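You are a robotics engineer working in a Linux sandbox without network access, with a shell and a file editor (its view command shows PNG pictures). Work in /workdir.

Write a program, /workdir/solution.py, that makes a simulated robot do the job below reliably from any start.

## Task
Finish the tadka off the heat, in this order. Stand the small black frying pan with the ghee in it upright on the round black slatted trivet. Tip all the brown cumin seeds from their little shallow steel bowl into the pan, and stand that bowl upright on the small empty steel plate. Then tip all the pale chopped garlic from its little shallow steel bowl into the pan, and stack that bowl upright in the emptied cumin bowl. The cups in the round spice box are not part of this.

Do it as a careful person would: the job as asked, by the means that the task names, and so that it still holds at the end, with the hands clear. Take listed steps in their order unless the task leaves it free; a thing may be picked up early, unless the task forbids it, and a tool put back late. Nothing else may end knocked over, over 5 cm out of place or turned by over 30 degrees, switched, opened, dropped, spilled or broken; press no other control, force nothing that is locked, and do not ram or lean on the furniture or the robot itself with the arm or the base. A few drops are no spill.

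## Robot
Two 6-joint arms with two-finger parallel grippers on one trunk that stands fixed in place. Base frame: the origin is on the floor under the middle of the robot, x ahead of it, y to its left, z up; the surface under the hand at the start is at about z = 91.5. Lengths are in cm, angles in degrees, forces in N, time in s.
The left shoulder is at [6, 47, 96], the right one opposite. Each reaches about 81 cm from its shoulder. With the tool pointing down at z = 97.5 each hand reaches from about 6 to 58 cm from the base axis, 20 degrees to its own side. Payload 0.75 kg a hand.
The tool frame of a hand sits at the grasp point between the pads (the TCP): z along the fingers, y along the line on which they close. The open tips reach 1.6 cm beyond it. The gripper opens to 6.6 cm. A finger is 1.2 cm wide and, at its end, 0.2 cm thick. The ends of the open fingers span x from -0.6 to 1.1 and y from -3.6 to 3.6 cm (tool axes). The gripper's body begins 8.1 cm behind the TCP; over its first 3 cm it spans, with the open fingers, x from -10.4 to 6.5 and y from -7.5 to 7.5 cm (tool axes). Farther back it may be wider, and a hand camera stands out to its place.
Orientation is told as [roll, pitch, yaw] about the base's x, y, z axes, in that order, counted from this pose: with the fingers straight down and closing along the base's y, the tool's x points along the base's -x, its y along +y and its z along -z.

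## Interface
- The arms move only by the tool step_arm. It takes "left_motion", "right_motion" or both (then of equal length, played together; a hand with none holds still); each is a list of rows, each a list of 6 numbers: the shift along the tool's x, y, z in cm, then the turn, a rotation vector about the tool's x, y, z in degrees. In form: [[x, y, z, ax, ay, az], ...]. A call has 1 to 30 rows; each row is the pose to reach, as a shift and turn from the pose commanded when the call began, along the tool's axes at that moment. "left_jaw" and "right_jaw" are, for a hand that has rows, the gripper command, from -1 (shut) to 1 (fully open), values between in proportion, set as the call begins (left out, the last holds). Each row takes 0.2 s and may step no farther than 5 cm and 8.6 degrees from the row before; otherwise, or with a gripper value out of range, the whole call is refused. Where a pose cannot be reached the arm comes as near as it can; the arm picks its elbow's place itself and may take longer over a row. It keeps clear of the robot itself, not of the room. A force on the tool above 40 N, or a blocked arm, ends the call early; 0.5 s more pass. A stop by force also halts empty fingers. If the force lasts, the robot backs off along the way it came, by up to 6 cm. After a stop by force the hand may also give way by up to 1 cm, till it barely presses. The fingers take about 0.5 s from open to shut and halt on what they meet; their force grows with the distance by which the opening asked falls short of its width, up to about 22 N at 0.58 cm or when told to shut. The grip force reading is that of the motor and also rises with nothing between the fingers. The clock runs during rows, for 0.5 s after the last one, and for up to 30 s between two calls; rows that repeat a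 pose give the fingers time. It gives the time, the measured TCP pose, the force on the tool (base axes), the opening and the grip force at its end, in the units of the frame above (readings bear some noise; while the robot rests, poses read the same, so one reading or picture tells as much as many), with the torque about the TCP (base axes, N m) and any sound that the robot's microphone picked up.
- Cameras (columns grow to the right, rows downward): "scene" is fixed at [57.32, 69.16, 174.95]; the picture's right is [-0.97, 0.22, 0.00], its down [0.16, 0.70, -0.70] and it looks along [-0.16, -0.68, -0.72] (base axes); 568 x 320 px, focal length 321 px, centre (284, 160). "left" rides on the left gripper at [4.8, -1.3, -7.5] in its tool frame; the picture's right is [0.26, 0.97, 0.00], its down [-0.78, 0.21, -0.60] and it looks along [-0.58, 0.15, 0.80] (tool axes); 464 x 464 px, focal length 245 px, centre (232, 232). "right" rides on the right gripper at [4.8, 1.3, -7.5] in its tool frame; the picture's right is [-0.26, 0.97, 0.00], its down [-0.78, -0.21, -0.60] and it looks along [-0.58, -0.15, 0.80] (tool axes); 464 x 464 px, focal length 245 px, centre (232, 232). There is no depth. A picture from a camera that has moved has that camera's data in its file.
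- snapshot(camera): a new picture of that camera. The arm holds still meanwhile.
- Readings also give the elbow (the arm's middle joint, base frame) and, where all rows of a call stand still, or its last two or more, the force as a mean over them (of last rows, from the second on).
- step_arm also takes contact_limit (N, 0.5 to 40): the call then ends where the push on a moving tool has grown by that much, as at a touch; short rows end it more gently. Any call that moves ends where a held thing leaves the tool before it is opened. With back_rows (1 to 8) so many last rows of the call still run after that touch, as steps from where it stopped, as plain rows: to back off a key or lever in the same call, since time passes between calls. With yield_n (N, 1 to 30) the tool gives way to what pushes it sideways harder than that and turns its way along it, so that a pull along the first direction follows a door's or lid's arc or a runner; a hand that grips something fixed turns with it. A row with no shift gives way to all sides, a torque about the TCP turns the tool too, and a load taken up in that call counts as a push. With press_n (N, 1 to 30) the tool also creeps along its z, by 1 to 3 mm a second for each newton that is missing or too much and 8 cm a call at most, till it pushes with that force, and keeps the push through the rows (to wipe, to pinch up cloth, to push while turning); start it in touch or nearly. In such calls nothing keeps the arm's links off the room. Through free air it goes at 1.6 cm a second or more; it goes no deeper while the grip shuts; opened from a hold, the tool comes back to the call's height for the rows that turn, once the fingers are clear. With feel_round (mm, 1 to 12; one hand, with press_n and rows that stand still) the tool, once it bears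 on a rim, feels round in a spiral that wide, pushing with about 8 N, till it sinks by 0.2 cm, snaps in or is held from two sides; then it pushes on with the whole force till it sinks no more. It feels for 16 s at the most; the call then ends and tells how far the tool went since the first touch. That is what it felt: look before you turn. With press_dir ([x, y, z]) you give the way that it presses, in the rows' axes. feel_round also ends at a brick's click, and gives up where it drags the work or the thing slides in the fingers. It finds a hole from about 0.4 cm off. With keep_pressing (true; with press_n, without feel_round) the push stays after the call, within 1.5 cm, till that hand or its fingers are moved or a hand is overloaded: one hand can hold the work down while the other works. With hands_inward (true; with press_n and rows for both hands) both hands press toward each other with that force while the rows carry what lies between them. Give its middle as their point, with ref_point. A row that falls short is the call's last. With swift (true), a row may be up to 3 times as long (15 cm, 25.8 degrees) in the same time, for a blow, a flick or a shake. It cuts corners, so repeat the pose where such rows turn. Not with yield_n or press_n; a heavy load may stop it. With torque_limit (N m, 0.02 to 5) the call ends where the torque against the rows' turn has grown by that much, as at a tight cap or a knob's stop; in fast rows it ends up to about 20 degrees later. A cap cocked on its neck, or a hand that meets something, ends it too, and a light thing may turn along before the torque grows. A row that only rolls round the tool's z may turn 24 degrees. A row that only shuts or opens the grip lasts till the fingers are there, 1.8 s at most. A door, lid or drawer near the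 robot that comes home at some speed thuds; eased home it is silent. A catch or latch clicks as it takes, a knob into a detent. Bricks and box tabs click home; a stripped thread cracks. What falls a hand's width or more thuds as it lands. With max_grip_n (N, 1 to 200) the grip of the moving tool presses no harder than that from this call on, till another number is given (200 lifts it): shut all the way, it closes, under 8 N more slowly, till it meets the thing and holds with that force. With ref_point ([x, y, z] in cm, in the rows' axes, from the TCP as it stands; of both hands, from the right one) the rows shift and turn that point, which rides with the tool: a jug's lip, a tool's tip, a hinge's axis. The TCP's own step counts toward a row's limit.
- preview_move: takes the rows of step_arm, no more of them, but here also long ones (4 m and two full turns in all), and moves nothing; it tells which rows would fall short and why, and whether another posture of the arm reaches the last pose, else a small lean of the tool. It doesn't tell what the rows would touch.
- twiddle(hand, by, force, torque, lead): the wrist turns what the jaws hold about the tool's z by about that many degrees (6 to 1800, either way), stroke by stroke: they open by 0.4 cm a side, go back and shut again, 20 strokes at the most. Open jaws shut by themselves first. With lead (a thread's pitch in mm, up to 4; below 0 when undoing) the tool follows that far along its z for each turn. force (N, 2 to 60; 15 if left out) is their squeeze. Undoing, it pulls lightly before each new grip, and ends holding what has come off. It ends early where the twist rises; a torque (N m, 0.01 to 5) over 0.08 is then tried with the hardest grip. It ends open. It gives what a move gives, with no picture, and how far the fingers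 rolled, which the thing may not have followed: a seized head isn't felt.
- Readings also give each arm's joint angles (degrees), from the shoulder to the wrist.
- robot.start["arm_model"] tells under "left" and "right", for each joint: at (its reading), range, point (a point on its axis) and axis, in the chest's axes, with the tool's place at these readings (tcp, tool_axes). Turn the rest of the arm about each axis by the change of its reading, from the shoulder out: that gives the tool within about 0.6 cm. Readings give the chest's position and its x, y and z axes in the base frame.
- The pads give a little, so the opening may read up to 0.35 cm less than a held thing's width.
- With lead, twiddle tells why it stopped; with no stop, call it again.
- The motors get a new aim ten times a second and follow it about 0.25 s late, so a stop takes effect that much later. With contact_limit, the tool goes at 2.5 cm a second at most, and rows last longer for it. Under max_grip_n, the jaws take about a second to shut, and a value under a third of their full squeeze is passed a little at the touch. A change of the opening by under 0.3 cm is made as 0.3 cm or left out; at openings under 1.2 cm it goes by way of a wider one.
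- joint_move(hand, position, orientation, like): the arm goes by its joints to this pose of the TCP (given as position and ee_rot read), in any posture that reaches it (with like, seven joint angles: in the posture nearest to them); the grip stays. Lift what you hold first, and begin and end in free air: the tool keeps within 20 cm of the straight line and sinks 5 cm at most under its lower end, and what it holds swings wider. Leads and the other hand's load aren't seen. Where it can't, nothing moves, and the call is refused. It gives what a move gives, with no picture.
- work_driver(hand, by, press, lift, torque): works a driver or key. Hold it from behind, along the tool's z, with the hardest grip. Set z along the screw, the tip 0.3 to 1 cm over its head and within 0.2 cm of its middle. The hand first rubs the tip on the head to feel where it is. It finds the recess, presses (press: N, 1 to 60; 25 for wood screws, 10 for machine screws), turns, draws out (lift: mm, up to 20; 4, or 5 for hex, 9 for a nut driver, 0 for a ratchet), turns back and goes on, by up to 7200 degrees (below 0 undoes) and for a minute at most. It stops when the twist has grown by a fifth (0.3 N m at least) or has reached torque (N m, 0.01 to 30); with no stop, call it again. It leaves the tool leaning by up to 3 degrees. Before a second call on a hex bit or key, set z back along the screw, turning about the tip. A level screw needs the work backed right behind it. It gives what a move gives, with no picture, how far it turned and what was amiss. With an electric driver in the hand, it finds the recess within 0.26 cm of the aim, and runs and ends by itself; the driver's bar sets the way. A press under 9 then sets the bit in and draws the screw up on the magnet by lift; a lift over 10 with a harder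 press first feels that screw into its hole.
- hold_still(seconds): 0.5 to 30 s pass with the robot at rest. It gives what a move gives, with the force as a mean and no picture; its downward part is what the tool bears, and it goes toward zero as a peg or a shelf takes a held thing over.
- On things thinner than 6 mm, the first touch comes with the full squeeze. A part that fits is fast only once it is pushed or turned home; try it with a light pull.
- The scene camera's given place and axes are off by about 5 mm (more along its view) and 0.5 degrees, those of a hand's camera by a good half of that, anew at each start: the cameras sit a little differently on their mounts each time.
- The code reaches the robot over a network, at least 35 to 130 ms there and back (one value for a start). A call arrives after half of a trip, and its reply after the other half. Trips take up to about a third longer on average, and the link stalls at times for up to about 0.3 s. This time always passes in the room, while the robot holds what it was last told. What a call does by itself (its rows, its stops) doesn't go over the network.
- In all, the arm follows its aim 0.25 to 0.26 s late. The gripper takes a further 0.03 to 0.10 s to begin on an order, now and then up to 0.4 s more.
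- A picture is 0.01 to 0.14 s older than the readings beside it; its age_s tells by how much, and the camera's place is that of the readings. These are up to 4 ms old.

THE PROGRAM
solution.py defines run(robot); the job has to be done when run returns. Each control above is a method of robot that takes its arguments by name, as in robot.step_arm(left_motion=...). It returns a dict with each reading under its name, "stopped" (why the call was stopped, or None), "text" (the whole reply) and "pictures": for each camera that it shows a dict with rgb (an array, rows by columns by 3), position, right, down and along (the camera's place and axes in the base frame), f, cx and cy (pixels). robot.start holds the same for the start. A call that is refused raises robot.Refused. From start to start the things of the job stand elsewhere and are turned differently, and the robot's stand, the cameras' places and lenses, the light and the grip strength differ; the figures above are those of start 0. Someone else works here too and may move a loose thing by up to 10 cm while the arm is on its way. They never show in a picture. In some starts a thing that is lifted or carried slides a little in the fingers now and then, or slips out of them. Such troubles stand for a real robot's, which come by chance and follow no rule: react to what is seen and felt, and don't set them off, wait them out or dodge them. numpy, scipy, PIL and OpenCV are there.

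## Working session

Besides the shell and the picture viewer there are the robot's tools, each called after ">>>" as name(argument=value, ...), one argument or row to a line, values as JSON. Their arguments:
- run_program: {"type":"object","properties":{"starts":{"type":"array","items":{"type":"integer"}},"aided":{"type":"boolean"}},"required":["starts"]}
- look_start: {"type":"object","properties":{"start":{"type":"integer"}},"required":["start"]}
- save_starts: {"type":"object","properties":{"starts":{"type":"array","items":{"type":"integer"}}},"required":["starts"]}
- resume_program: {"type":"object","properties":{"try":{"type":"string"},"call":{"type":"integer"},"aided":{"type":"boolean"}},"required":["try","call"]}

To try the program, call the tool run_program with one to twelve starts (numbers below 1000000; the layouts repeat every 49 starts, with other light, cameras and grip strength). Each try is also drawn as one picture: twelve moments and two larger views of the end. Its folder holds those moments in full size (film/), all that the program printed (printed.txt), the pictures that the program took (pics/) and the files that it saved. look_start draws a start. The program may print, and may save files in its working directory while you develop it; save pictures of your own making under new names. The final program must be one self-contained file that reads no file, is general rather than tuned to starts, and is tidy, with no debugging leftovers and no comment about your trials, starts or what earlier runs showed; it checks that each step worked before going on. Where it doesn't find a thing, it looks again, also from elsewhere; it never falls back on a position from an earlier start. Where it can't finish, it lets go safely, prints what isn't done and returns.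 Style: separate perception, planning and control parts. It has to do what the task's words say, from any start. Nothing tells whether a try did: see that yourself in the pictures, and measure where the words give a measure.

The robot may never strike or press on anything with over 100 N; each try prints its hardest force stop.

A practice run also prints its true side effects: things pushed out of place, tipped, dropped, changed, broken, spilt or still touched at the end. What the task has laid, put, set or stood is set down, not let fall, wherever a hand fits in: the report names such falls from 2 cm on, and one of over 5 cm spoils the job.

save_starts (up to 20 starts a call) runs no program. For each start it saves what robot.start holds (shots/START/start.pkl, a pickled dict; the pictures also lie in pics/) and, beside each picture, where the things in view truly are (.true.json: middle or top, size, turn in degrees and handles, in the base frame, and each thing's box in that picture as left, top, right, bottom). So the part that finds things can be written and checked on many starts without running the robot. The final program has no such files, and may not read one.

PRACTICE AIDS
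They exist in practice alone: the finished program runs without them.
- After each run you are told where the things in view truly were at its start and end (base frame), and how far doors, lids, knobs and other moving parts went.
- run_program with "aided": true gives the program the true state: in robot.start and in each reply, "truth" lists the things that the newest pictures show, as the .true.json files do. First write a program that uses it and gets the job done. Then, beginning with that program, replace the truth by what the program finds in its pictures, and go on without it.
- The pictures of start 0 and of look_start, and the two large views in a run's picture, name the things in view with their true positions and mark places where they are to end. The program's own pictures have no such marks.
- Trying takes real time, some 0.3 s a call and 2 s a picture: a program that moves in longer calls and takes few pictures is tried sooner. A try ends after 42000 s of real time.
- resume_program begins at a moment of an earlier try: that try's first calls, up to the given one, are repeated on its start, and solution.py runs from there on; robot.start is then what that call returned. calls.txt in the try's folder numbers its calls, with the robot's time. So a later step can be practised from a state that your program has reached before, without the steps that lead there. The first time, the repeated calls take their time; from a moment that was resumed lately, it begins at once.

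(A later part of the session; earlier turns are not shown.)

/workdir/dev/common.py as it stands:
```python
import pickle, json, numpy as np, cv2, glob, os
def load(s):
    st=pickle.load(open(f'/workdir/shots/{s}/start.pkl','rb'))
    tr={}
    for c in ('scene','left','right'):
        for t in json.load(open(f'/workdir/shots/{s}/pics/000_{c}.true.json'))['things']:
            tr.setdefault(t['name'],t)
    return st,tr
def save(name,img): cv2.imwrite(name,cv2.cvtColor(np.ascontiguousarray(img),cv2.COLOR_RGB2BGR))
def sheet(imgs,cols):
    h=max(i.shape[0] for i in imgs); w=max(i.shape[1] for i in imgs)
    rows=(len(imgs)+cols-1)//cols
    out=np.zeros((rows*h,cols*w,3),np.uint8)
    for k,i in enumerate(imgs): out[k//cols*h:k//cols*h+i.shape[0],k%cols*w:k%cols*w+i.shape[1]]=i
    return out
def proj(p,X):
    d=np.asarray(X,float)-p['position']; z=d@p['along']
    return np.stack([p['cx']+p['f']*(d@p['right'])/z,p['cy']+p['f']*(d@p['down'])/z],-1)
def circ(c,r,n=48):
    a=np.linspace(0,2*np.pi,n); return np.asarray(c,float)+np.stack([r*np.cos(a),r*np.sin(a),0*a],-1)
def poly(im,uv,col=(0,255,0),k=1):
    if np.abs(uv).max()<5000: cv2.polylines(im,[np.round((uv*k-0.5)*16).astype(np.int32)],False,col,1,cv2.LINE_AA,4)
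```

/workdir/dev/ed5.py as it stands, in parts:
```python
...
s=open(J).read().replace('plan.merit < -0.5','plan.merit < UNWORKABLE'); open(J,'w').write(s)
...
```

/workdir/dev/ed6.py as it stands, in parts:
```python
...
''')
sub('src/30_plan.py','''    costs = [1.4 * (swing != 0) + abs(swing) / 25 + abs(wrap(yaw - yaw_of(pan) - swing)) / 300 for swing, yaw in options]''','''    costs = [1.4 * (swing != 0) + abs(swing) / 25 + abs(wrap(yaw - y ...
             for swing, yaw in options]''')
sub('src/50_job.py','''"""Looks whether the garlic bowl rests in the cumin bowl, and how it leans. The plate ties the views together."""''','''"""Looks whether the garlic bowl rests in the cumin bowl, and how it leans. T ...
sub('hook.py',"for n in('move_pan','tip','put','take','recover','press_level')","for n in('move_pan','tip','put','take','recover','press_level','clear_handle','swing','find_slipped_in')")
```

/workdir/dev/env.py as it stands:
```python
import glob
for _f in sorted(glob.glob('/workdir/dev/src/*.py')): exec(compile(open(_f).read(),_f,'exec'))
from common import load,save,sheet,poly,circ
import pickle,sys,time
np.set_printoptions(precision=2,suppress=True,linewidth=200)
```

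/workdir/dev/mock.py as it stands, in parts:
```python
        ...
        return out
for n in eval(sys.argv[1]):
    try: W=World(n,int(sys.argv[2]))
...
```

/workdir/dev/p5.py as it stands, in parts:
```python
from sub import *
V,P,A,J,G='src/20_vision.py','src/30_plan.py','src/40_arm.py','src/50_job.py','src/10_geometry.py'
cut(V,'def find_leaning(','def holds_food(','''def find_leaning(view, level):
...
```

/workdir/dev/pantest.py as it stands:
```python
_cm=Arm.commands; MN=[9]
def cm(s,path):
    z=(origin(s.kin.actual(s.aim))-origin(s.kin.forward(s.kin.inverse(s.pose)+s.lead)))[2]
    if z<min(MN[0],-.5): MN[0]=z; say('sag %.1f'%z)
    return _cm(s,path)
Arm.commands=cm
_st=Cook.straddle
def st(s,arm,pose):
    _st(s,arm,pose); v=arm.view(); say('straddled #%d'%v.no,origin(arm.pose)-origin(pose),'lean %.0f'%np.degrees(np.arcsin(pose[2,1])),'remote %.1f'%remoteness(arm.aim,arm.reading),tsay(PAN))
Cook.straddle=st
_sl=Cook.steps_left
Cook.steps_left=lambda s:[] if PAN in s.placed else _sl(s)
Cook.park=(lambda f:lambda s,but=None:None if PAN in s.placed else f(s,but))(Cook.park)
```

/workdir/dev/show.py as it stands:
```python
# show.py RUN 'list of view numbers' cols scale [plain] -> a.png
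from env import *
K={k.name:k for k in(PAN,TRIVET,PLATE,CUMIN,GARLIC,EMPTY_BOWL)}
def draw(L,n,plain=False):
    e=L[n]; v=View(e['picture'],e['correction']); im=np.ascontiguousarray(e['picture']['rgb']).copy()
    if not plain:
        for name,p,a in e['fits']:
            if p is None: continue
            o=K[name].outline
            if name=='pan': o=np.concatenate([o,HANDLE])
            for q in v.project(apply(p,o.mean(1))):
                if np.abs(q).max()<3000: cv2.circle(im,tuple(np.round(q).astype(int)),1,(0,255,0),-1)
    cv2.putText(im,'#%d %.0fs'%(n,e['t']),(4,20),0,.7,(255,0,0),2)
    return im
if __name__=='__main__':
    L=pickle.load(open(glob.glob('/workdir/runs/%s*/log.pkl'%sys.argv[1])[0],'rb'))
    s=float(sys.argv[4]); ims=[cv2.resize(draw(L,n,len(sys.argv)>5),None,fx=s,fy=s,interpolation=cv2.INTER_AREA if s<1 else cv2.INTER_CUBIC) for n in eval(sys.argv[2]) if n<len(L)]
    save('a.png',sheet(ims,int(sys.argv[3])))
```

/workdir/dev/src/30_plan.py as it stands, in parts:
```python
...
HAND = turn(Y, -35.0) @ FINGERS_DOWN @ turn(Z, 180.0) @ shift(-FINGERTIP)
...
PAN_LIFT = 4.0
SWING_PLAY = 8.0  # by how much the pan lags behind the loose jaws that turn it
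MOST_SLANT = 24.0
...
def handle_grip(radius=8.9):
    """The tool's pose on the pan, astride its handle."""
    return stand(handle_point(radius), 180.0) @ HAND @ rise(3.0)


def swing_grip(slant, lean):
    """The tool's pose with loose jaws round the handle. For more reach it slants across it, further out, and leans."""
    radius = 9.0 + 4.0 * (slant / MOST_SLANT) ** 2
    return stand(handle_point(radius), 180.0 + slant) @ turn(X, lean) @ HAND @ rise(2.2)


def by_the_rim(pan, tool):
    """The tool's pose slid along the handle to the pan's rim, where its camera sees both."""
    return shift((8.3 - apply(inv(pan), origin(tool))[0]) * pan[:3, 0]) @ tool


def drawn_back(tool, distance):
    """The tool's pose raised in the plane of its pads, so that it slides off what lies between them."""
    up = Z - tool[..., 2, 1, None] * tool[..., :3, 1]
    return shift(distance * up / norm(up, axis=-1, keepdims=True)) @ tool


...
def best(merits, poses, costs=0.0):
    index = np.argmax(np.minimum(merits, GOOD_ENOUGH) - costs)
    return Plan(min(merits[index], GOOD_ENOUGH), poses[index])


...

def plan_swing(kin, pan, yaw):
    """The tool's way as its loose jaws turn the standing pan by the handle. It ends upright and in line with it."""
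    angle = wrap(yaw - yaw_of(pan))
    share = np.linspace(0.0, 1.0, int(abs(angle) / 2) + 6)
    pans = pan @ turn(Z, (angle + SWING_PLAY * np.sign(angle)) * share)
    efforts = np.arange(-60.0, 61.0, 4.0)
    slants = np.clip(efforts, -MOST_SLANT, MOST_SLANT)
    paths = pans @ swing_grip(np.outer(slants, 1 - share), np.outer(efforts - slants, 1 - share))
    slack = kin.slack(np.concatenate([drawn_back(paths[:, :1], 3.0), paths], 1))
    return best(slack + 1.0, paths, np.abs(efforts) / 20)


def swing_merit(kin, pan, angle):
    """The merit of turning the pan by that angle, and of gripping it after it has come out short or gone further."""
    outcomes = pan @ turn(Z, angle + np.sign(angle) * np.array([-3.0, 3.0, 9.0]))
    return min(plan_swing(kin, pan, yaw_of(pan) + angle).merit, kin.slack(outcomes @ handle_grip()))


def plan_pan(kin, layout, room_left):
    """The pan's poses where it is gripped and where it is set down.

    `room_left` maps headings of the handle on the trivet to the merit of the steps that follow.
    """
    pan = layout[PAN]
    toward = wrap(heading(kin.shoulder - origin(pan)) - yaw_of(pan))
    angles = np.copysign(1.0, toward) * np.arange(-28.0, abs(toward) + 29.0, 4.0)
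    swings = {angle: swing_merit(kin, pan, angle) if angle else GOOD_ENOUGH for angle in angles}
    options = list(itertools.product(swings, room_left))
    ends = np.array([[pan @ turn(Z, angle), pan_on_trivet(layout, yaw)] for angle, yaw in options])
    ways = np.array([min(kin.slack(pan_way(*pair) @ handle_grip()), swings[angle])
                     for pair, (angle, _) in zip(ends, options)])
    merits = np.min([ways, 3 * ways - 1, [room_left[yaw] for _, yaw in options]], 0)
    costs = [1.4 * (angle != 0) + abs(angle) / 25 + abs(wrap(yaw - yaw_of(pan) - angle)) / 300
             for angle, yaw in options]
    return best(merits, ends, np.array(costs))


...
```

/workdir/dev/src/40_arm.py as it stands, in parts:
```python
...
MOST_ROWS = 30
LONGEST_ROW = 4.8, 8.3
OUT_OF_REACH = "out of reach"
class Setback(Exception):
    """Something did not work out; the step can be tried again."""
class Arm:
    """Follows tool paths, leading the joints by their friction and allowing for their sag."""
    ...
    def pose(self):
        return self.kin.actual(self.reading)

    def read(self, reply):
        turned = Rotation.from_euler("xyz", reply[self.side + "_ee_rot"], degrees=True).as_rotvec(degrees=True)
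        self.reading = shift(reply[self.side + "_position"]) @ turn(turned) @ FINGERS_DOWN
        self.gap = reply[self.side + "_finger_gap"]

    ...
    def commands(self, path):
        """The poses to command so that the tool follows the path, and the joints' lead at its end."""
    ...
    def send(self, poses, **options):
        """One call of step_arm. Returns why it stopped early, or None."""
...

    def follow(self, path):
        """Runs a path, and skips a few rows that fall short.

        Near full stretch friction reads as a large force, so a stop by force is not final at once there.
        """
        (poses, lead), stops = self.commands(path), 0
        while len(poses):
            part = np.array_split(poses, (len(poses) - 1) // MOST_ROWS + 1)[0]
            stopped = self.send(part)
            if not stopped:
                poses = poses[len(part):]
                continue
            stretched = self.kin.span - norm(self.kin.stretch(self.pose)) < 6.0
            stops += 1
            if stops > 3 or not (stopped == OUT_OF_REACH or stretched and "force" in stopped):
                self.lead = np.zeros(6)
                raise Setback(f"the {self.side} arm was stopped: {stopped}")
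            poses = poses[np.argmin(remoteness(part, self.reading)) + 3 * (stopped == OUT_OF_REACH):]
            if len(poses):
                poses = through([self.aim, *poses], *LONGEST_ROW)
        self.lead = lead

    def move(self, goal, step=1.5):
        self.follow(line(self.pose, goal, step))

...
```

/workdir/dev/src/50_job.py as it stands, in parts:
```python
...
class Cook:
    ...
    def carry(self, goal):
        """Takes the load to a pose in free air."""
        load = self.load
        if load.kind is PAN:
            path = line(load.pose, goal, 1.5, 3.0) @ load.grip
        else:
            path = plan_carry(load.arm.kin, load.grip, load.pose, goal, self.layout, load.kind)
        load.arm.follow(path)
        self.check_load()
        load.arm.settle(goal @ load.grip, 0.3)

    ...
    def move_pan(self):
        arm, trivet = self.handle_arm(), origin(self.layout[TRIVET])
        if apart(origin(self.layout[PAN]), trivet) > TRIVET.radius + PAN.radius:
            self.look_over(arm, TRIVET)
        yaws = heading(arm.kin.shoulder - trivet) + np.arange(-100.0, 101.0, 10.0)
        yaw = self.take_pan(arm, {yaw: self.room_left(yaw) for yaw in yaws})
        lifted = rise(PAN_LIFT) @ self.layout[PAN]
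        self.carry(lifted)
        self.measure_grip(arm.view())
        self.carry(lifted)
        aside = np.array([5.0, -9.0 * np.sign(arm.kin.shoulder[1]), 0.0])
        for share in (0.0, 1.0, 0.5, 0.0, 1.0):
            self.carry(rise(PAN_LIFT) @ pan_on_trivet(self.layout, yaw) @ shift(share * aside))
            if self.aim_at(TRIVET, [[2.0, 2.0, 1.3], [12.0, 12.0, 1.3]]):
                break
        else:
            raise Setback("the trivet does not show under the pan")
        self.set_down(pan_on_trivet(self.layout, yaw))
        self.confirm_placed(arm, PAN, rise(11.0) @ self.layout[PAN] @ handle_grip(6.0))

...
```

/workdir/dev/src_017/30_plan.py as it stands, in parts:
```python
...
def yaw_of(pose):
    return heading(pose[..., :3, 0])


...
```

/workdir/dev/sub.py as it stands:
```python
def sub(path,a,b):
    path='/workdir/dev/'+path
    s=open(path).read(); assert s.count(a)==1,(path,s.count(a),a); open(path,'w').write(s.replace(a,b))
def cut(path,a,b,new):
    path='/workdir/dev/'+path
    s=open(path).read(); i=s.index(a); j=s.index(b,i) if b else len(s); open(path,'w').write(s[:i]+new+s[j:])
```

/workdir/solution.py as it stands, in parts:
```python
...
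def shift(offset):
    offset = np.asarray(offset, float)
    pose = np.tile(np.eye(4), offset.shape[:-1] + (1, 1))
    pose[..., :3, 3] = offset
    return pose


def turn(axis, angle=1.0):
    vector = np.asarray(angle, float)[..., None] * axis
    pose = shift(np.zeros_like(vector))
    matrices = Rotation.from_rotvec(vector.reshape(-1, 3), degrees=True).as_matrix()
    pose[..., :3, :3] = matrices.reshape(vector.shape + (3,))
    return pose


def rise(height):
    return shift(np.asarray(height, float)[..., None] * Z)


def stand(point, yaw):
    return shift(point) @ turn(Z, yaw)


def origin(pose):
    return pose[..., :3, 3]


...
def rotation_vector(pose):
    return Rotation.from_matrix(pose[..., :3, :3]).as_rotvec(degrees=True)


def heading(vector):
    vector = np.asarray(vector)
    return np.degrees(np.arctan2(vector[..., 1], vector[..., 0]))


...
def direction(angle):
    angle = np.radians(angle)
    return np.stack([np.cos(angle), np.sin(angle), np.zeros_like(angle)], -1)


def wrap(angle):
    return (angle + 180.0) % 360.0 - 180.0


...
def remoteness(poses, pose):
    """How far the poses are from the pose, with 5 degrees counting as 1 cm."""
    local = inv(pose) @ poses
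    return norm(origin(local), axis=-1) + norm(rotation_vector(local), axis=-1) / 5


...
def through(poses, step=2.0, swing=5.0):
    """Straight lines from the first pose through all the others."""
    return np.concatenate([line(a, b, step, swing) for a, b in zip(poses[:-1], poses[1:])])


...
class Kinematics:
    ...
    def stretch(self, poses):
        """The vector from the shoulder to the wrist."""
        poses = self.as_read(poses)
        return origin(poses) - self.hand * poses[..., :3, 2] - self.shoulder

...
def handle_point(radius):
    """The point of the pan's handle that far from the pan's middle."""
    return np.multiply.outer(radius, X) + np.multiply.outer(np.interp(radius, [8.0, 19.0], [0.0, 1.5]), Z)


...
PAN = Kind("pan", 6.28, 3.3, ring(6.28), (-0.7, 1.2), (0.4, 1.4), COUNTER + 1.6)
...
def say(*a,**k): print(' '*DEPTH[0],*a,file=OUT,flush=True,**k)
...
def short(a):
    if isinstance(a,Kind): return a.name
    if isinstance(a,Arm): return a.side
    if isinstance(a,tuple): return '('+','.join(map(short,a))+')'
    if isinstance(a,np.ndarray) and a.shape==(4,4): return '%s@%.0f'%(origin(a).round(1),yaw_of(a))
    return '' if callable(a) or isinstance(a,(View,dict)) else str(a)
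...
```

```bash
cd /workdir/dev; cat > ed.py <<'E'
from sub import *
cut('src/30_plan.py','def swing_grip(','def by_the_rim(','''def swing_grip(radius, effort):
    """The tool's pose with loose jaws round the handle. In an effort to reach it slants across it, and then leans."""
    slant = np.clip(effort, -MOST_SLANT, MOST_SLANT)
    return stand(handle_point(radius), 180.0 + slant) @ turn(X, effort - slant) @ HAND @ rise(2.0)


''')
cut('src/30_plan.py','def plan_swing(','def plan_pan(','''def plan_swing(kin, pan, yaw):
    """The tool's way as its loose jaws turn the standing pan by the handle.

    It ends upright and close to the rim, where the fingers pass inside the hob's knobs.
    """
    angle = wrap(yaw - yaw_of(pan))
    left = np.linspace(1.0, 0.0, int(abs(angle) / 2) + 8)
    pans = pan @ turn(Z, (angle + SWING_PLAY * np.sign(angle)) * (1 - left))
    efforts = np.arange(-60.0, 61.0, 4.0)
    radii = 9.0 + np.outer(np.minimum(np.abs(efforts) / 6, 4.0), left ** 2)
    paths = pans @ swing_grip(radii, np.outer(efforts, left))
    slack = kin.slack(np.concatenate([drawn_back(paths[:, :1], 3.0), paths], 1))
    return best(slack + 1.0, paths, np.abs(efforts) / 20)


def swing_merit(kin, pan, angle):
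    """The merit of turning the pan by that angle, and of gripping it where that may leave it: a little further on."""
    pushed = shift(abs(angle) / 50 * direction(heading(origin(pan) - kin.shoulder))) @ pan
    outcomes = pushed @ turn(Z, angle + np.sign(angle) * np.array([0.0, 4.0, 8.0]))
    return min(plan_swing(kin, pan, yaw_of(pan) + angle).merit, kin.slack(outcomes @ handle_grip()))


''')
sub('src/50_job.py','''            arm.follow(path)
            self.layout[PAN] = stand''','''            for part in np.array_split(path, 4):
                arm.follow(part)
            self.layout[PAN] = stand''')
sub('src/50_job.py','''        lifted = rise(PAN_LIFT) @ self.layout[PAN]
''','''        lifted = shift(PAN_LIFT * Z + direction(heading(arm.kin.shoulder - origin(arm.pose)))) @ self.layout[PAN]
''')
cut('src/40_arm.py','    def follow(','    def move(','''    def follow(self, path):
        """Runs a path, and skips a few rows that fall short.

        Near full stretch friction reads as a large force, so there it goes on after a stop while it makes headway.
        """
        (poses, lead), patience = self.commands(path), 12
        while len(poses):
            part, before = np.array_split(poses, (len(poses) - 1) // MOST_ROWS + 1)[0], self.reading
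            stopped = self.send(part)
            if not stopped:
                poses = poses[len(part):]
                continue
            stretched = self.kin.span - norm(self.kin.stretch(self.pose)) < 6.0
            patience -= 1 if remoteness(self.reading, before) > 0.5 else 3
            if patience <= 0 or not (stopped == OUT_OF_REACH or stretched and "force" in stopped):
                self.lead = np.zeros(6)
                raise Setback(f"the {self.side} arm was stopped: {stopped}")
            poses = poses[np.argmin(remoteness(part, self.reading)) + 3 * (stopped == OUT_OF_REACH):]
            if len(poses):
                poses = through([self.aim, *poses], *LONGEST_ROW)
        self.lead = lead

''')
E
python ed.py; python t3.py | sed 's/ | /\n/' | cut -d' ' -f2- | sort | uniq -c
cat >> pantest.py <<'E'
_sw=Cook.swing; IN=[0]
def sw(s,*a):
    IN[0]=1
    try: _sw(s,*a)
    finally: IN[0]=0
Cook.swing=sw
_f2=Arm.follow
def f2(s,p):
    _f2(s,p)
    if IN[0] and abs(s.gap-4.6)<.4: say('part',(origin(s.pose)-origin(p[-1])).round(1),rotation_vector(s.pose@inv(p[-1])).round())
Arm.follow=f2
_s2=Arm.send
def s2(s,p,**k):
    b=s.reading; r=_s2(s,p,**k)
    if r: say('moved %.1f margin %.1f'%(remoteness(s.reading,b),s.kin.span-norm(s.kin.stretch(s.pose))))
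    return r
Arm.send=s2
E
./build.sh; cat pantest.py >> ../solution.py; for o in 0 20; do (echo "OVER $o: $(OVER=$o python mock.py '[24,0,3]' 0 | tr '\n' '#')") & done; wait
```

```text
      1 [63.  8.] m2.3 sw12 lean0 m2.3
      3 [63.  8.] m2.4 sw12 lean0 m2.4
      3 [63.  8.] m2.5 sw12 lean0 m2.5
      1 [63. 13.] m0.9 sw0 
      1 [63. 13.] m1.0 sw0 
      1 [63. 13.] m2.5 sw8 lean0 m2.5
      7 [63. 18.] m2.0 sw0 
      2 [63. 28.] m2.5 sw0 
     13 [68. 13.] m2.3 sw24 lean-4 m2.3
      1 [68. 13.] m2.4 sw24 lean-8 m2.5
      1 [68. 13.] m2.5 sw28 lean-8 m2.5
      1 [68. 18.] m2.5 sw20 lean-4 m2.5
      1 [73. 18.] m1.9 sw40 lean-20 m2.4
      4 [73. 18.] m2.0 sw40 lean-20 m2.5
OVER 0: 24 ok 347s sw; swung 135 #0 ok 263s sw; swung 120 #3 ok 255s sw; swung 107 #
OVER 20: 24 ok 414s sw; swung 155; sw; 351 room 1.4 joints of left arm do not turn that far|#0 ok 264s sw; swung 140 #3 ok 255s sw; swung 127 #
```

>>> run_program(
  starts=[29,19,33,3],
  aided=true,
)

```text
start 29: the program ran to its end; ended at 85 s after 60 calls; force stops 0; side effects: none; picture: runs/026_start29/film.png
truly, at the start (base frame, cm): small frying pan middle [72.2, 24.3, 95.7], turned 95.0 degrees; trivet middle [42.3, 2.7, 92.4], turned -90.0 degrees; cumin bowl middle [54.9, -35.4, 92.6], turned -24.0 degrees; chilli plate middle [43.2, -19.8, 92.3], turned 80.0 degrees; garlic bowl middle [39.8, 28.8, 92.6], turned -70.0 degrees; front left knob middle [63.1, 47.2, 93.2], turned to 0.0 degrees (shut 0.0, open 180.0); back left knob middle [63.1, 40.7, 93.2], turned to 0.0 degrees (shut 0.0, open 180.0); back right knob middle [63.1, 34.2, 93.2], turned to 0.0 degrees (shut 0.0, open 180.0); front right knob middle [63.1, 27.7, 93.2], turned to 0.0 degrees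 (shut 0.0, open 180.0)
truly, at the end (base frame, cm): small frying pan middle [39.3, 9.0, 95.8], turned 122.0 degrees; trivet middle [42.6, 2.9, 92.4], turned -92.0 degrees; cumin bowl middle [54.9, -35.4, 92.6], turned -24.0 degrees; chilli plate middle [43.2, -19.8, 92.3], turned 80.0 degrees; garlic bowl middle [39.8, 28.8, 92.6], turned -70.0 degrees; front right knob middle [63.1, 27.7, 93.2], turned to 0.0 degrees (shut 0.0, open 180.0); back right knob middle [63.1, 34.2, 93.2], turned to 0.0 degrees (shut 0.0, open 180.0); front right coil middle [74.3, 16.5, 92.8], turned to -0.0 degrees (shut 0.0, open 100.0); small drip bowl middle [74.5, 16.5, 90.8], turned -90.0 degrees; back left knob middle [63.1, 40.7, 93.2], turned to 0.0 degrees (shut 0.0, open 180.0); measuring tablespoon middle [84.4, 2.9, 92.7], turned -23.0 degrees
truly, parts that move: front left knob turns from 0 (shut) to 180 (open) degrees: 0 at the start, 0 to 0 on the way, 0 at the end; back left knob turns from 0 (shut) to 180 (open) degrees: 0 at the start, 0 to 0 on the way, 0 at the end; back right knob turns from 0 (shut) to 180 (open) degrees: 0 at the start, 0 to 0 on the way, 0 at the end; front right knob turns from 0 (shut) to 180 (open) degrees: 0 at the start, 0 to 0 on the way, 0 at the end; front right coil turns from 0 (shut) to 100 (open) degrees: -0 at the start, -0 to -0 on the way, -0 at the end; front left coil turns from 0 (shut) to 100 (open) degrees: -0 at the start, -0 to -0 on the way, -0 at the end; back right coil turns from 0 (shut) to 100 (open) degrees: -0 at the start, -0 to -0 on the way, -0 at the end; right pan cupboard door turns from 0 (shut) to 108 (open) degrees: 0 at the start, 0 to 0 on the way, 0 at the end

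start 19: the program ran to its end; ended at 94 s after 72 calls; force stops 2, the hardest at 40 N; side effects: none; picture: runs/026_start19/film.png
truly, at the start (base frame, cm): small frying pan middle [72.2, 24.3, 95.7], turned 96.0 degrees; trivet middle [48.4, 7.5, 92.4], turned -5.0 degrees; cumin bowl middle [53.2, -26.8, 92.6], turned -127.0 degrees; chilli plate middle [48.0, -11.0, 92.3], turned -90.0 degrees; garlic bowl middle [44.7, 22.8, 92.6], turned -109.0 degrees; front left knob middle [63.1, 47.2, 93.2], turned to 0.0 degrees (shut 0.0, open 180.0); back left knob middle [63.1, 40.7, 93.2], turned to 0.0 degrees (shut 0.0, open 180.0); back right knob middle [63.1, 34.2, 93.2], turned to 0.0 degrees (shut 0.0, open 180.0); garam masala cup middle [66.8, -50.1, 93.7], turned -90.0 degrees; front right knob middle [63.1, 27.7, 93.2], turned to 0.0 degrees (shut 0.0, open 180.0)
truly, at the end (base frame, cm): small frying pan middle [50.7, 13.6, 95.8], turned 74.0 degrees; trivet middle [48.4, 7.5, 92.4], turned -5.0 degrees; cumin bowl middle [53.2, -26.8, 92.6], turned -127.0 degrees; chilli plate middle [48.0, -11.0, 92.3], turned -90.0 degrees; garlic bowl middle [44.7, 22.8, 92.6], turned -109.0 degrees; front right knob middle [63.1, 27.7, 93.2], turned to 0.0 degrees (shut 0.0, open 180.0); front right coil middle [74.3, 16.5, 92.8], turned to -0.0 degrees (shut 0.0, open 100.0); back right knob middle [63.1, 34.2, 93.2], turned to 0.0 degrees (shut 0.0, open 180.0); small drip bowl middle [74.5, 16.5, 90.8], turned -90.0 degrees; back left knob middle [63.1, 40.7, 93.2], turned to 0.0 degrees (shut 0.0, open 180.0); measuring tablespoon middle [84.4, 3.0, 92.7], turned -23.0 degrees; front left knob middle [63.1, 47.2, 93.2],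 turned to 0.0 degrees (shut 0.0, open 180.0); garam masala cup middle [66.8, -50.1, 93.7], turned -90.0 degrees; hing pot middle [79.5, -17.5, 94.3], turned -82.0 degrees
truly, parts that move: front left knob turns from 0 (shut) to 180 (open) degrees: 0 at the start, 0 to 0 on the way, 0 at the end; back left knob turns from 0 (shut) to 180 (open) degrees: 0 at the start, 0 to 0 on the way, 0 at the end; back right knob turns from 0 (shut) to 180 (open) degrees: 0 at the start, 0 to 0 on the way, 0 at the end; front right knob turns from 0 (shut) to 180 (open) degrees: 0 at the start, 0 to 0 on the way, 0 at the end; front right coil turns from 0 (shut) to 100 (open) degrees: -0 at the start, -0 to -0 on the way, -0 at the end; back right coil turns from 0 (shut) to 100 (open) degrees: -0 at the start, -0 to -0 on the way, -0 at the end; front left coil turns from 0 (shut) to 100 (open) degrees: -0 at the start, -0 to -0 on the way, -0 at the end

start 33: the program ran to its end; ended at 82 s after 65 calls; force stops 1, the hardest at 40 N; side effects: none; picture: runs/026_start33/film.png
truly, at the start (base frame, cm): small frying pan middle [72.2, 24.3, 95.7], turned 96.0 degrees; trivet middle [48.2, 11.4, 92.4], turned 5.0 degrees; cumin bowl middle [43.9, -27.9, 92.6], turned 123.0 degrees; chilli plate middle [49.0, -11.2, 92.3], turned 163.0 degrees; garlic bowl middle [51.2, 28.7, 92.6], turned -24.0 degrees; front left knob middle [63.1, 47.2, 93.2], turned to 0.0 degrees (shut 0.0, open 180.0); back left knob middle [63.1, 40.7, 93.2], turned to 0.0 degrees (shut 0.0, open 180.0); back right knob middle [63.1, 34.2, 93.2], turned to 0.0 degrees (shut 0.0, open 180.0); garam masala cup middle [66.8, -50.1, 93.7], turned -90.0 degrees; front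 right knob middle [63.1, 27.7, 93.2], turned to 0.0 degrees (shut 0.0, open 180.0)
truly, at the end (base frame, cm): small frying pan middle [44.3, 16.5, 95.8], turned 127.0 degrees; trivet middle [48.2, 11.4, 92.4], turned 5.0 degrees; cumin bowl middle [43.9, -27.9, 92.6], turned 123.0 degrees; chilli plate middle [49.0, -11.2, 92.3], turned 163.0 degrees; garlic bowl middle [51.2, 28.7, 92.6], turned -24.0 degrees; front right knob middle [63.1, 27.7, 93.2], turned to 0.0 degrees (shut 0.0, open 180.0); back right knob middle [63.1, 34.2, 93.2], turned to 0.0 degrees (shut 0.0, open 180.0); front right coil middle [74.3, 16.5, 92.8], turned to -0.0 degrees (shut 0.0, open 100.0); back left knob middle [63.1, 40.7, 93.2], turned to 0.0 degrees (shut 0.0, open 180.0); small drip bowl middle [74.5, 16.5, 90.8], turned -90.0 degrees; front left knob middle [63.1, 47.2, 93.2], turned to 0.0 degrees (shut 0.0, open 180.0); measuring tablespoon middle [84.4, 3.0, 92.7], turned -23.0 degrees; garam masala cup middle [66.8, -50.1, 93.7], turned -90.0 degrees
truly, parts that move: front left knob turns from 0 (shut) to 180 (open) degrees: 0 at the start, 0 to 0 on the way, 0 at the end; back left knob turns from 0 (shut) to 180 (open) degrees: 0 at the start, 0 to 0 on the way, 0 at the end; back right knob turns from 0 (shut) to 180 (open) degrees: 0 at the start, 0 to 0 on the way, 0 at the end; front right knob turns from 0 (shut) to 180 (open) degrees: 0 at the start, 0 to 0 on the way, 0 at the end; front right coil turns from 0 (shut) to 100 (open) degrees: -0 at the start, -0 to -0 on the way, -0 at the end; back right coil turns from 0 (shut) to 100 (open) degrees: -0 at the start, -0 to -0 on the way, -0 at the end; front left coil turns from 0 (shut) to 100 (open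) degrees: -0 at the start, -0 to -0 on the way, -0 at the end; right pan cupboard door turns from 0 (shut) to 108 (open) degrees: 0 at the start, 0 to 0 on the way, 0 at the end

start 3: the program ran to its end; ended at 87 s after 72 calls; force stops 0; side effects: none; picture: runs/026_start3/film.png
truly, at the start (base frame, cm): small frying pan middle [62.2, 14.3, 95.7], turned 95.0 degrees; trivet middle [32.6, -7.2, 92.4], turned -98.0 degrees; cumin bowl middle [44.9, -34.3, 92.6], turned -158.0 degrees; chilli plate middle [30.5, -31.7, 92.3], turned 86.0 degrees; garlic bowl middle [44.8, 26.3, 92.6], turned 143.0 degrees; front left knob middle [53.1, 37.2, 93.2], turned to 0.0 degrees (shut 0.0, open 180.0); back left knob middle [53.1, 30.7, 93.2], turned to 0.0 degrees (shut 0.0, open 180.0); back right knob middle [53.1, 24.2, 93.2], turned to 0.0 degrees (shut 0.0, open 180.0); dal pot middle [66.5, 48.5, 97.6], turned -28.0 degrees; front left coil middle [66.5, 48.7, 92.8], turned to -0.0 degrees (shut 0.0, open 100.0); front right knob middle [53.1, 17.7, 93.2], turned to 0.0 degrees (shut 0.0, open 180.0); quarter teaspoon middle [56.0, -37.1, 91.6], turned -158.0 degrees; large drip bowl middle [66.5, 48.5, 90.8], turned -90.0 degrees
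truly, at the end (base frame, cm): small frying pan middle [30.8, -0.7, 95.8], turned 105.0 degrees; trivet middle [32.6, -7.2, 92.4], turned -98.0 degrees; cumin bowl middle [44.9, -34.3, 92.6], turned -158.0 degrees; chilli plate middle [30.5, -31.7, 92.3], turned 86.0 degrees; garlic bowl middle [44.8, 26.3, 92.6], turned 143.0 degrees; front right knob middle [53.1, 17.7, 93.2], turned to 0.0 degrees (shut 0.0, open 180.0); back right knob middle [53.1, 24.2, 93.2], turned to 0.0 degrees (shut 0.0, open 180.0); front right coil middle [64.3, 6.5, 92.8], turned to -0.0 degrees (shut 0.0, open 100.0); small drip bowl middle [64.5, 6.5, 90.8], turned -90.0 degrees; back left knob middle [53.1, 30.7, 93.2], turned to 0.0 degrees (shut 0.0, open 180.0); measuring tablespoon middle [74.4, -7.1, 92.7], turned -23.0 degrees; quarter teaspoon middle [56.0, -37.1, 91.6], turned -158.0 degrees
truly, parts that move: front left knob turns from 0 (shut) to 180 (open) degrees: 0 at the start, 0 to 0 on the way, 0 at the end; back left knob turns from 0 (shut) to 180 (open) degrees: 0 at the start, 0 to 0 on the way, 0 at the end; back right knob turns from 0 (shut) to 180 (open) degrees: 0 at the start, 0 to 0 on the way, 0 at the end; front left coil turns from 0 (shut) to 100 (open) degrees: -0 at the start, -0 to -0 on the way, -0 at the end; front right knob turns from 0 (shut) to 180 (open) degrees: 0 at the start, 0 to 0 on the way, 0 at the end; front right coil turns from 0 (shut) to 100 (open) degrees: -0 at the start, -0 to -0 on the way, -0 at the end; back right coil turns from 0 (shut) to 100 (open) degrees: -0 at the start, -0 to -0 on the way, -0 at the end
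```

```bash
cd /workdir; for s in 29 19 33 3; do echo == $s; awk '/aim_at trivet/{exit} {print}' runs/026_start$s/dev.txt | tail -n +8 | grep -v "sight #\|inspect\|shut gap\|hand_error" | sed 's/(left hand): the force on the tool passed its limit//; s/(the readings.*//; s/match.*gap/gap/; s/  */ /g' | cut -c1-110; done
```

```text
== 29
 = [72.8 17.9 96.4]@93 skew [ 0.7 0.3 -3.5] h -0.80 bias [-0.41 -0.06]
 23 swing left 136.99999999999997
 straddled #9 [ 0.04 0.04 -0.13] lean -24 remote 3.1 true [72.78 17.68 96.4 ] yaw 95.0 tilt 0
 part [-0.1 0.2 -0.8] [ 1. 1. -0.]
 part [ 0. -0.1 0.1] [-0. 0. -0.]
 part [0. 0.1 0. ] [ 0. -0. 0.]
 part [0. 0. 0.1] [ 0. -0. 0.]
 = [74.5 17.9 96.4]@141 skew [ 0.6 0. -3.3] h -0.87 bias [-0.41 -0.06]
 straddled #13 [-0.08 -0.06 0.08] lean 0 remote 0.5 true [74.41 17.8 96.4 ] yaw 143.0 tilt 0
 . l [67. 23.5 99.2] err [ 0.02 -0.08 -1.49] slack 2.0 None
 gap 1.73 at [73.74 18.34 99.49] tilt 10 true [ 73.74 18.31 100.2 ] yaw 142.0 tilt 8
== 19
 . l [ 69.2 24.4 105.3] err [-0.09 -0.2 -0.04] slack -0.1 None
 = [73.5 18.5 96.4]@96 skew [ 3. -3.9 2.4] h 0.45 bias [-0.58 -2.34]
 25 swing left 136.20833333333331
 straddled #9 [-0.07 -0.08 -0.01] lean -24 remote 0.6 true [72.9 17.69 96.4 ] yaw 96.0 tilt 0
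 part [-0.2 0. -0.8] [ 1. 1. -0.]
 part [0. 0.1 0.1] [-0. -0. -0.]
 part [-0. -0. 0.1] [0. 0. 0.]
 part [ 0.1 0.1 -0.1] [0. 0. 0.]
 >> stopped in row 1 at 40 N 
 moved 2.2 margin 1.0
 >> stopped in row 1 at 40 N 
 moved 1.1 margin 1.2
 = [74.6 18. 96.4]@140 skew [ 3.1 -3.4 3.4] h 0.21 bias [-0.58 -2.34]
 straddled #13 [-0.13 -0.17 0.2 ] lean 0 remote 0.5 true [74.26 17.46 96.4 ] yaw 137.0 tilt 0
 gap 1.75 at [73.93 18.45 99.4 ] tilt 11 true [ 73.59 18.13 100.3 ] yaw 140.0 tilt 9
== 33
 = [73.1 18. 96.4]@95 skew [-2.7 -2.4 -1.4] h 0.37 bias [-0.37 -2.74]
 22 swing left 131.37500000000006
 straddled #9 [ 0.03 -0.06 0.09] lean -16 remote 0.4 true [72.9 17.69 96.4 ] yaw 96.0 tilt 0
 part [ 0.1 0.2 -0.7] [0. 0. 0.]
 part [-0. 0. 0.] [-0. -0. -0.]
 part [-0. 0. 0.1] [-0. 0. -0.]
 part [0. 0. 0.] [ 0. -0. -0.]
 = [74.1 17. 96.4]@130 skew [-2.8 -3.3 -0.9] h 0.15 bias [-0.37 -2.74]
 >> stopped in row 1 at 40 N 
 moved 0.2 margin 1.5
 straddled #13 [ 0.06 0.11 -0.05] lean 0 remote 1.3 true [73.76 17.38 96.4 ] yaw 131.0 tilt 0
 gap 1.73 at [73.25 17.44 99.63] tilt 10 true [ 73.08 17.83 100.5 ] yaw 129.0 tilt 8
== 3
 = [62.6 7.1 96.4]@97 skew [-1.5 -0.3 -0.7] h -0.24 bias [-0.67 -0.89]
 24 swing left 105.25
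 straddled #9 [-0.04 -0.01 0.07] lean 0 remote 0.7 true [62.78 7.68 96.4 ] yaw 95.0 tilt 0
 part [ 0.2 0.1 -0.2] [-0. -0. 0.]
 part [ 0.1 -0.1 -0.1] [ 0. -0. 0.]
 part [-0.1 0. 0.1] [ 0. -0. -0.]
 part [0.1 0.1 0.1] [-0. -0. 0.]
 = [62.7 7. 96.4]@108 skew [-1.2 -0.4 -0.9] h -0.29 bias [-0.67 -0.89]
 straddled #13 [ 0.15 -0.05 0.08] lean 0 remote 0.3 true [62.84 7.54 96.4 ] yaw 107.0 tilt 0
 gap 2.0 at [61.52 7.69 97.64] tilt 16 true [61.65 8.28 99.2 ] yaw 108.0 tilt 15
```

```bash
cd /workdir; for d in runs/02[1256]_*; do awk '/aim_at trivet/{exit} {print}' $d/dev.txt | grep -a "grip #" | tail -1 | sed 's/.*gap \([0-9.]*\).*tilt \([0-9]*\)$/\1:\2/' | tr '\n' ' '; done; echo; grep -a "grip #" runs/026_start3/dev.txt runs/021_start3/dev.txt | head -4 | cut -c1-200; cd dev; sed 's/^W=None//' mock.py | sed 's/^for n in eval(sys.argv\[1\]):/_s=succeeds\ndef succeeds(a):\n    def b():\n        try: a()\n        except Setback: sys.stderr.write("".join(l for l in traceback.format_exc().splitlines(True) if "File" in l)); raise\n    return _s(b)\n&/' > mock2.py; OVER=20 python mock2.py '[24]' 0 2>&1 | cut -c1-120
```

```text
1.81:10 1.79:9 1.7:7 1.84:14 1.8:10 1.81:9 1.78:8 1.81:11 1.89:14 1.82:13 1.89:14 1.81:9 1.76:9 1.82:9 1.82:12 1.7:7 1.8:11 1.8:11 1.8:4 1.78:9 1.84:2 1.71:10 1.71:7 1.72:9 1.72:8 1.85:0 1.64:7 1.76:8 1.79:11 1.75:9 1.73:8 2.0:15 1.73:8 
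runs/026_start3/dev.txt:  match 1.69  grip #14 [ 0.18  0.2  -3.22] [ -0.  -15.7  -0.1] gap 2.0 at [61.52  7.69 97.64] tilt 16 true [61.65  8.28 99.2 ] yaw 108.0 tilt 15
runs/026_start3/dev.txt:   match 1.62   grip #15 [ 0.35  0.24 -3.86] [  0.  -19.2  -0.1] gap 2.0 at [32.55 -7.68 99.9 ] tilt 4 true [32.82 -7.02 99.9 ] yaw 105.0 tilt 3
runs/021_start3/dev.txt:  match 1.76  grip #12 [ 0.07  0.05 -1.11] [ 0.5 -9.5  0. ] gap 1.78 at [62.64  7.23 99.03] tilt 9 true [ 62.78   7.79 100.4 ] yaw 111.0 tilt 8
runs/021_start3/dev.txt:   match 1.62   grip #13 [ 0.12 -0.01 -1.23] [ 0.5 -9.7  0. ] gap 1.78 at [ 32.44  -7.77 100.78] tilt 0 true [ 32.73  -7.09 100.9 ] yaw 106.0 tilt 1
  File "/workdir/dev/mock2.py", line 129, in b
  File "/workdir/dev/src/50_job.py", line 373, in move_pan
  File "/workdir/dev/src/50_job.py", line 365, in take_pan
  File "/workdir/dev/src/50_job.py", line 324, in swing
  File "/workdir/dev/src/50_job.py", line 313, in straddle
  File "/workdir/dev/src/40_arm.py", line 104, in settle
  File "/workdir/dev/src/40_arm.py", line 98, in move
  File "/workdir/dev/src/40_arm.py", line 80, in follow
  File "/workdir/dev/src/40_arm.py", line 51, in commands
24 ok 414s sw; swung 155; sw; 351 room 1.4 joints of left arm do not turn that far|
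```

```bash
cd /workdir/dev; grep -a "shut gap" ../runs/026_start*/dev.txt | cut -c9-60; python show.py 026_start3 '[13,14,15]' 3 0.8 plain; cp a.png b.png; python show.py 026_start33 '[13,14,15]' 3 0.8 plain; python -c "
from PIL import Image
a,b=Image.open('b.png'),Image.open('a.png'); o=Image.new('RGB',(a.width,a.height*2)); o.paste(a); o.paste(b,(0,a.height)); o.save('a.png')"
```

```text
026_start19/dev.txt:  shut gap 1.75
026_start29/dev.txt:  shut gap 1.76
026_start3/dev.txt:  shut gap 1.78
026_start33/dev.txt:  shut gap 1.73
```

View /workdir/dev/a.png

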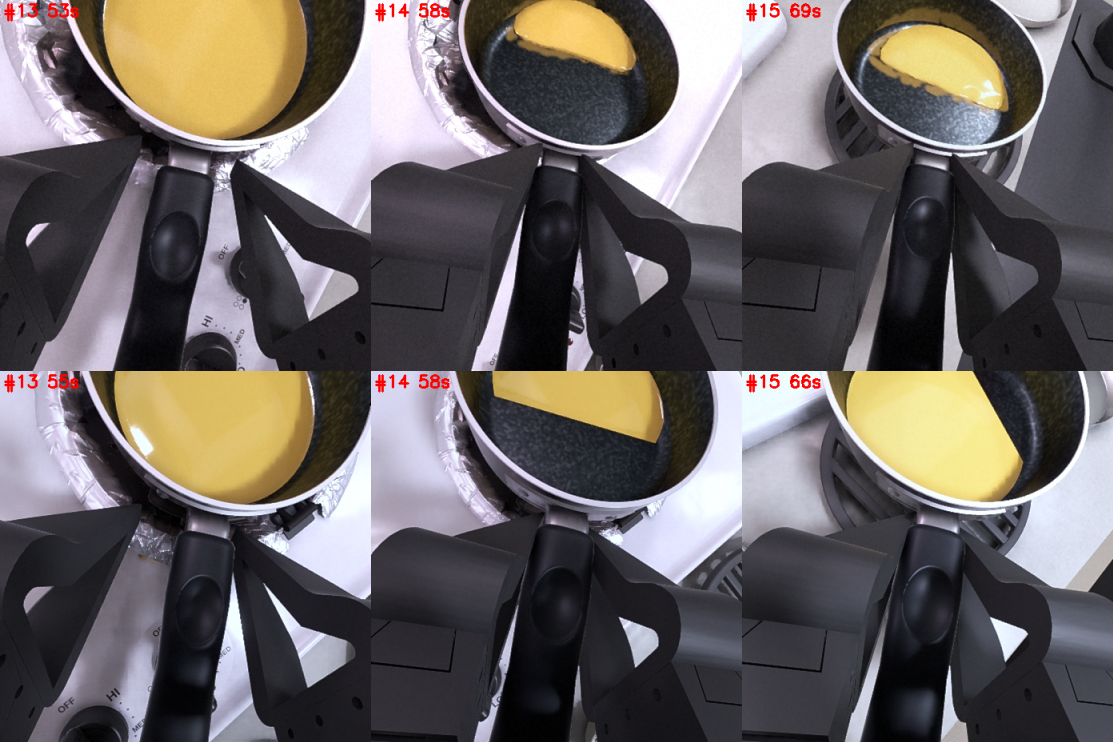

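```bash
cd /workdir/dev; cat > t9.py <<'E'
import glob,re,sys,numpy as np
for d in sorted(sum((glob.glob('../runs/%s_*'%a) for a in sys.argv[1:]),[])):
    try: t=open(d+'/dev.txt').read()
    except: continue
    if 'set_down' not in t or 'move_pan' not in t: continue
    t=t[:t.index('set_down')]; o=[]
    for m in re.findall(r'grip #\d+ \[(.*?)\] \[(.*?)\] gap ([\d.]+)',t):
        p=np.array(m[0].split(),float); r=np.array(m[1].split(),float); o.append('%.0f/%.1f'%(-r[1],p[2]-7.2*np.sin(np.radians(r[1]))))
    g=re.findall(r'shut gap ([\d.]+)',t)
    print(d[8:].replace('_start','/'),g[-1] if g else '',*o[:2],end=' | ')
E
python t9.py 017 020 021 022 024 025 026
```

```text
017/1 1.84 11/-0.2 14/-0.4 | 017/23 1.73 9/0.3 10/0.3 | 017/26 1.66 8/0.5 9/0.5 | 017/34 1.86 -1/-0.9 -0/-0.8 | 021/13 1.81 10/0.1 11/0.1 | 021/14 1.79 8/0.1 10/0.1 | 021/20 1.7 9/0.5 8/0.5 | 021/24 1.8 8/-0.2 | 021/27 1.8 10/0.1 10/-0.0 | 021/29 1.81 10/0.0 10/0.1 | 021/3 1.78 10/0.1 10/-0.0 | 021/33 1.81 12/-0.1 12/-0.1 | 021/36 1.89 15/-1.0 16/-1.0 | 021/39 1.82 13/-0.3 13/-0.4 | 021/5 1.89 15/-0.6 15/-0.6 | 021/8 1.81 10/0.2 10/-0.0 | 022/11 1.78 10/0.2 10/0.2 | 022/14 1.82 10/0.1 10/0.0 | 022/15 1.82 12/0.0 12/-0.1 | 022/17 1.7 9/0.4 9/0.3 | 022/18 1.8 11/0.0 11/-0.0 | 022/21 1.8 12/0.1 12/-0.0 | 022/22 1.8 5/-0.1 4/-0.2 | 022/29 1.78 10/0.0 10/0.0 | 022/33 1.82 2/-0.2 2/-0.3 | 022/6 1.71 10/0.2 10/0.2 | 022/9 1.74 8/0.1 8/0.2 | 024/11 1.81 11/0.0 11/0.1 | 024/24 1.8 12/-0.1 12/-0.2 | 025/0 1.74 10/0.2 10/0.0 | 025/10 1.72 9/0.3 10/0.3 | 025/19 1.85 2/-0.3 14/-0.5 | 025/24 1.66 8/0.5 6/0.7 | 025/29 1.76 9/0.3 10/0.2 | 025/33 1.79 12/0.1 12/0.1 | 026/19 1.75 10/0.2 10/0.3 | 026/29 1.76 10/0.3 10/0.1 | 026/3 1.78 16/-1.3 19/-1.5 | 026/33 1.73 10/0.2 10/0.2 | 16:- [ctx3] run 011: bowls nest at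 +1.3 (goal mark); rim-only in-grip fit cannot see tilt (keep grasp orientation); someone slides things gradually (seconds) when the hand nears -> 3 looks + residual check; skew about vertical is unobservable (do not learn it)
```

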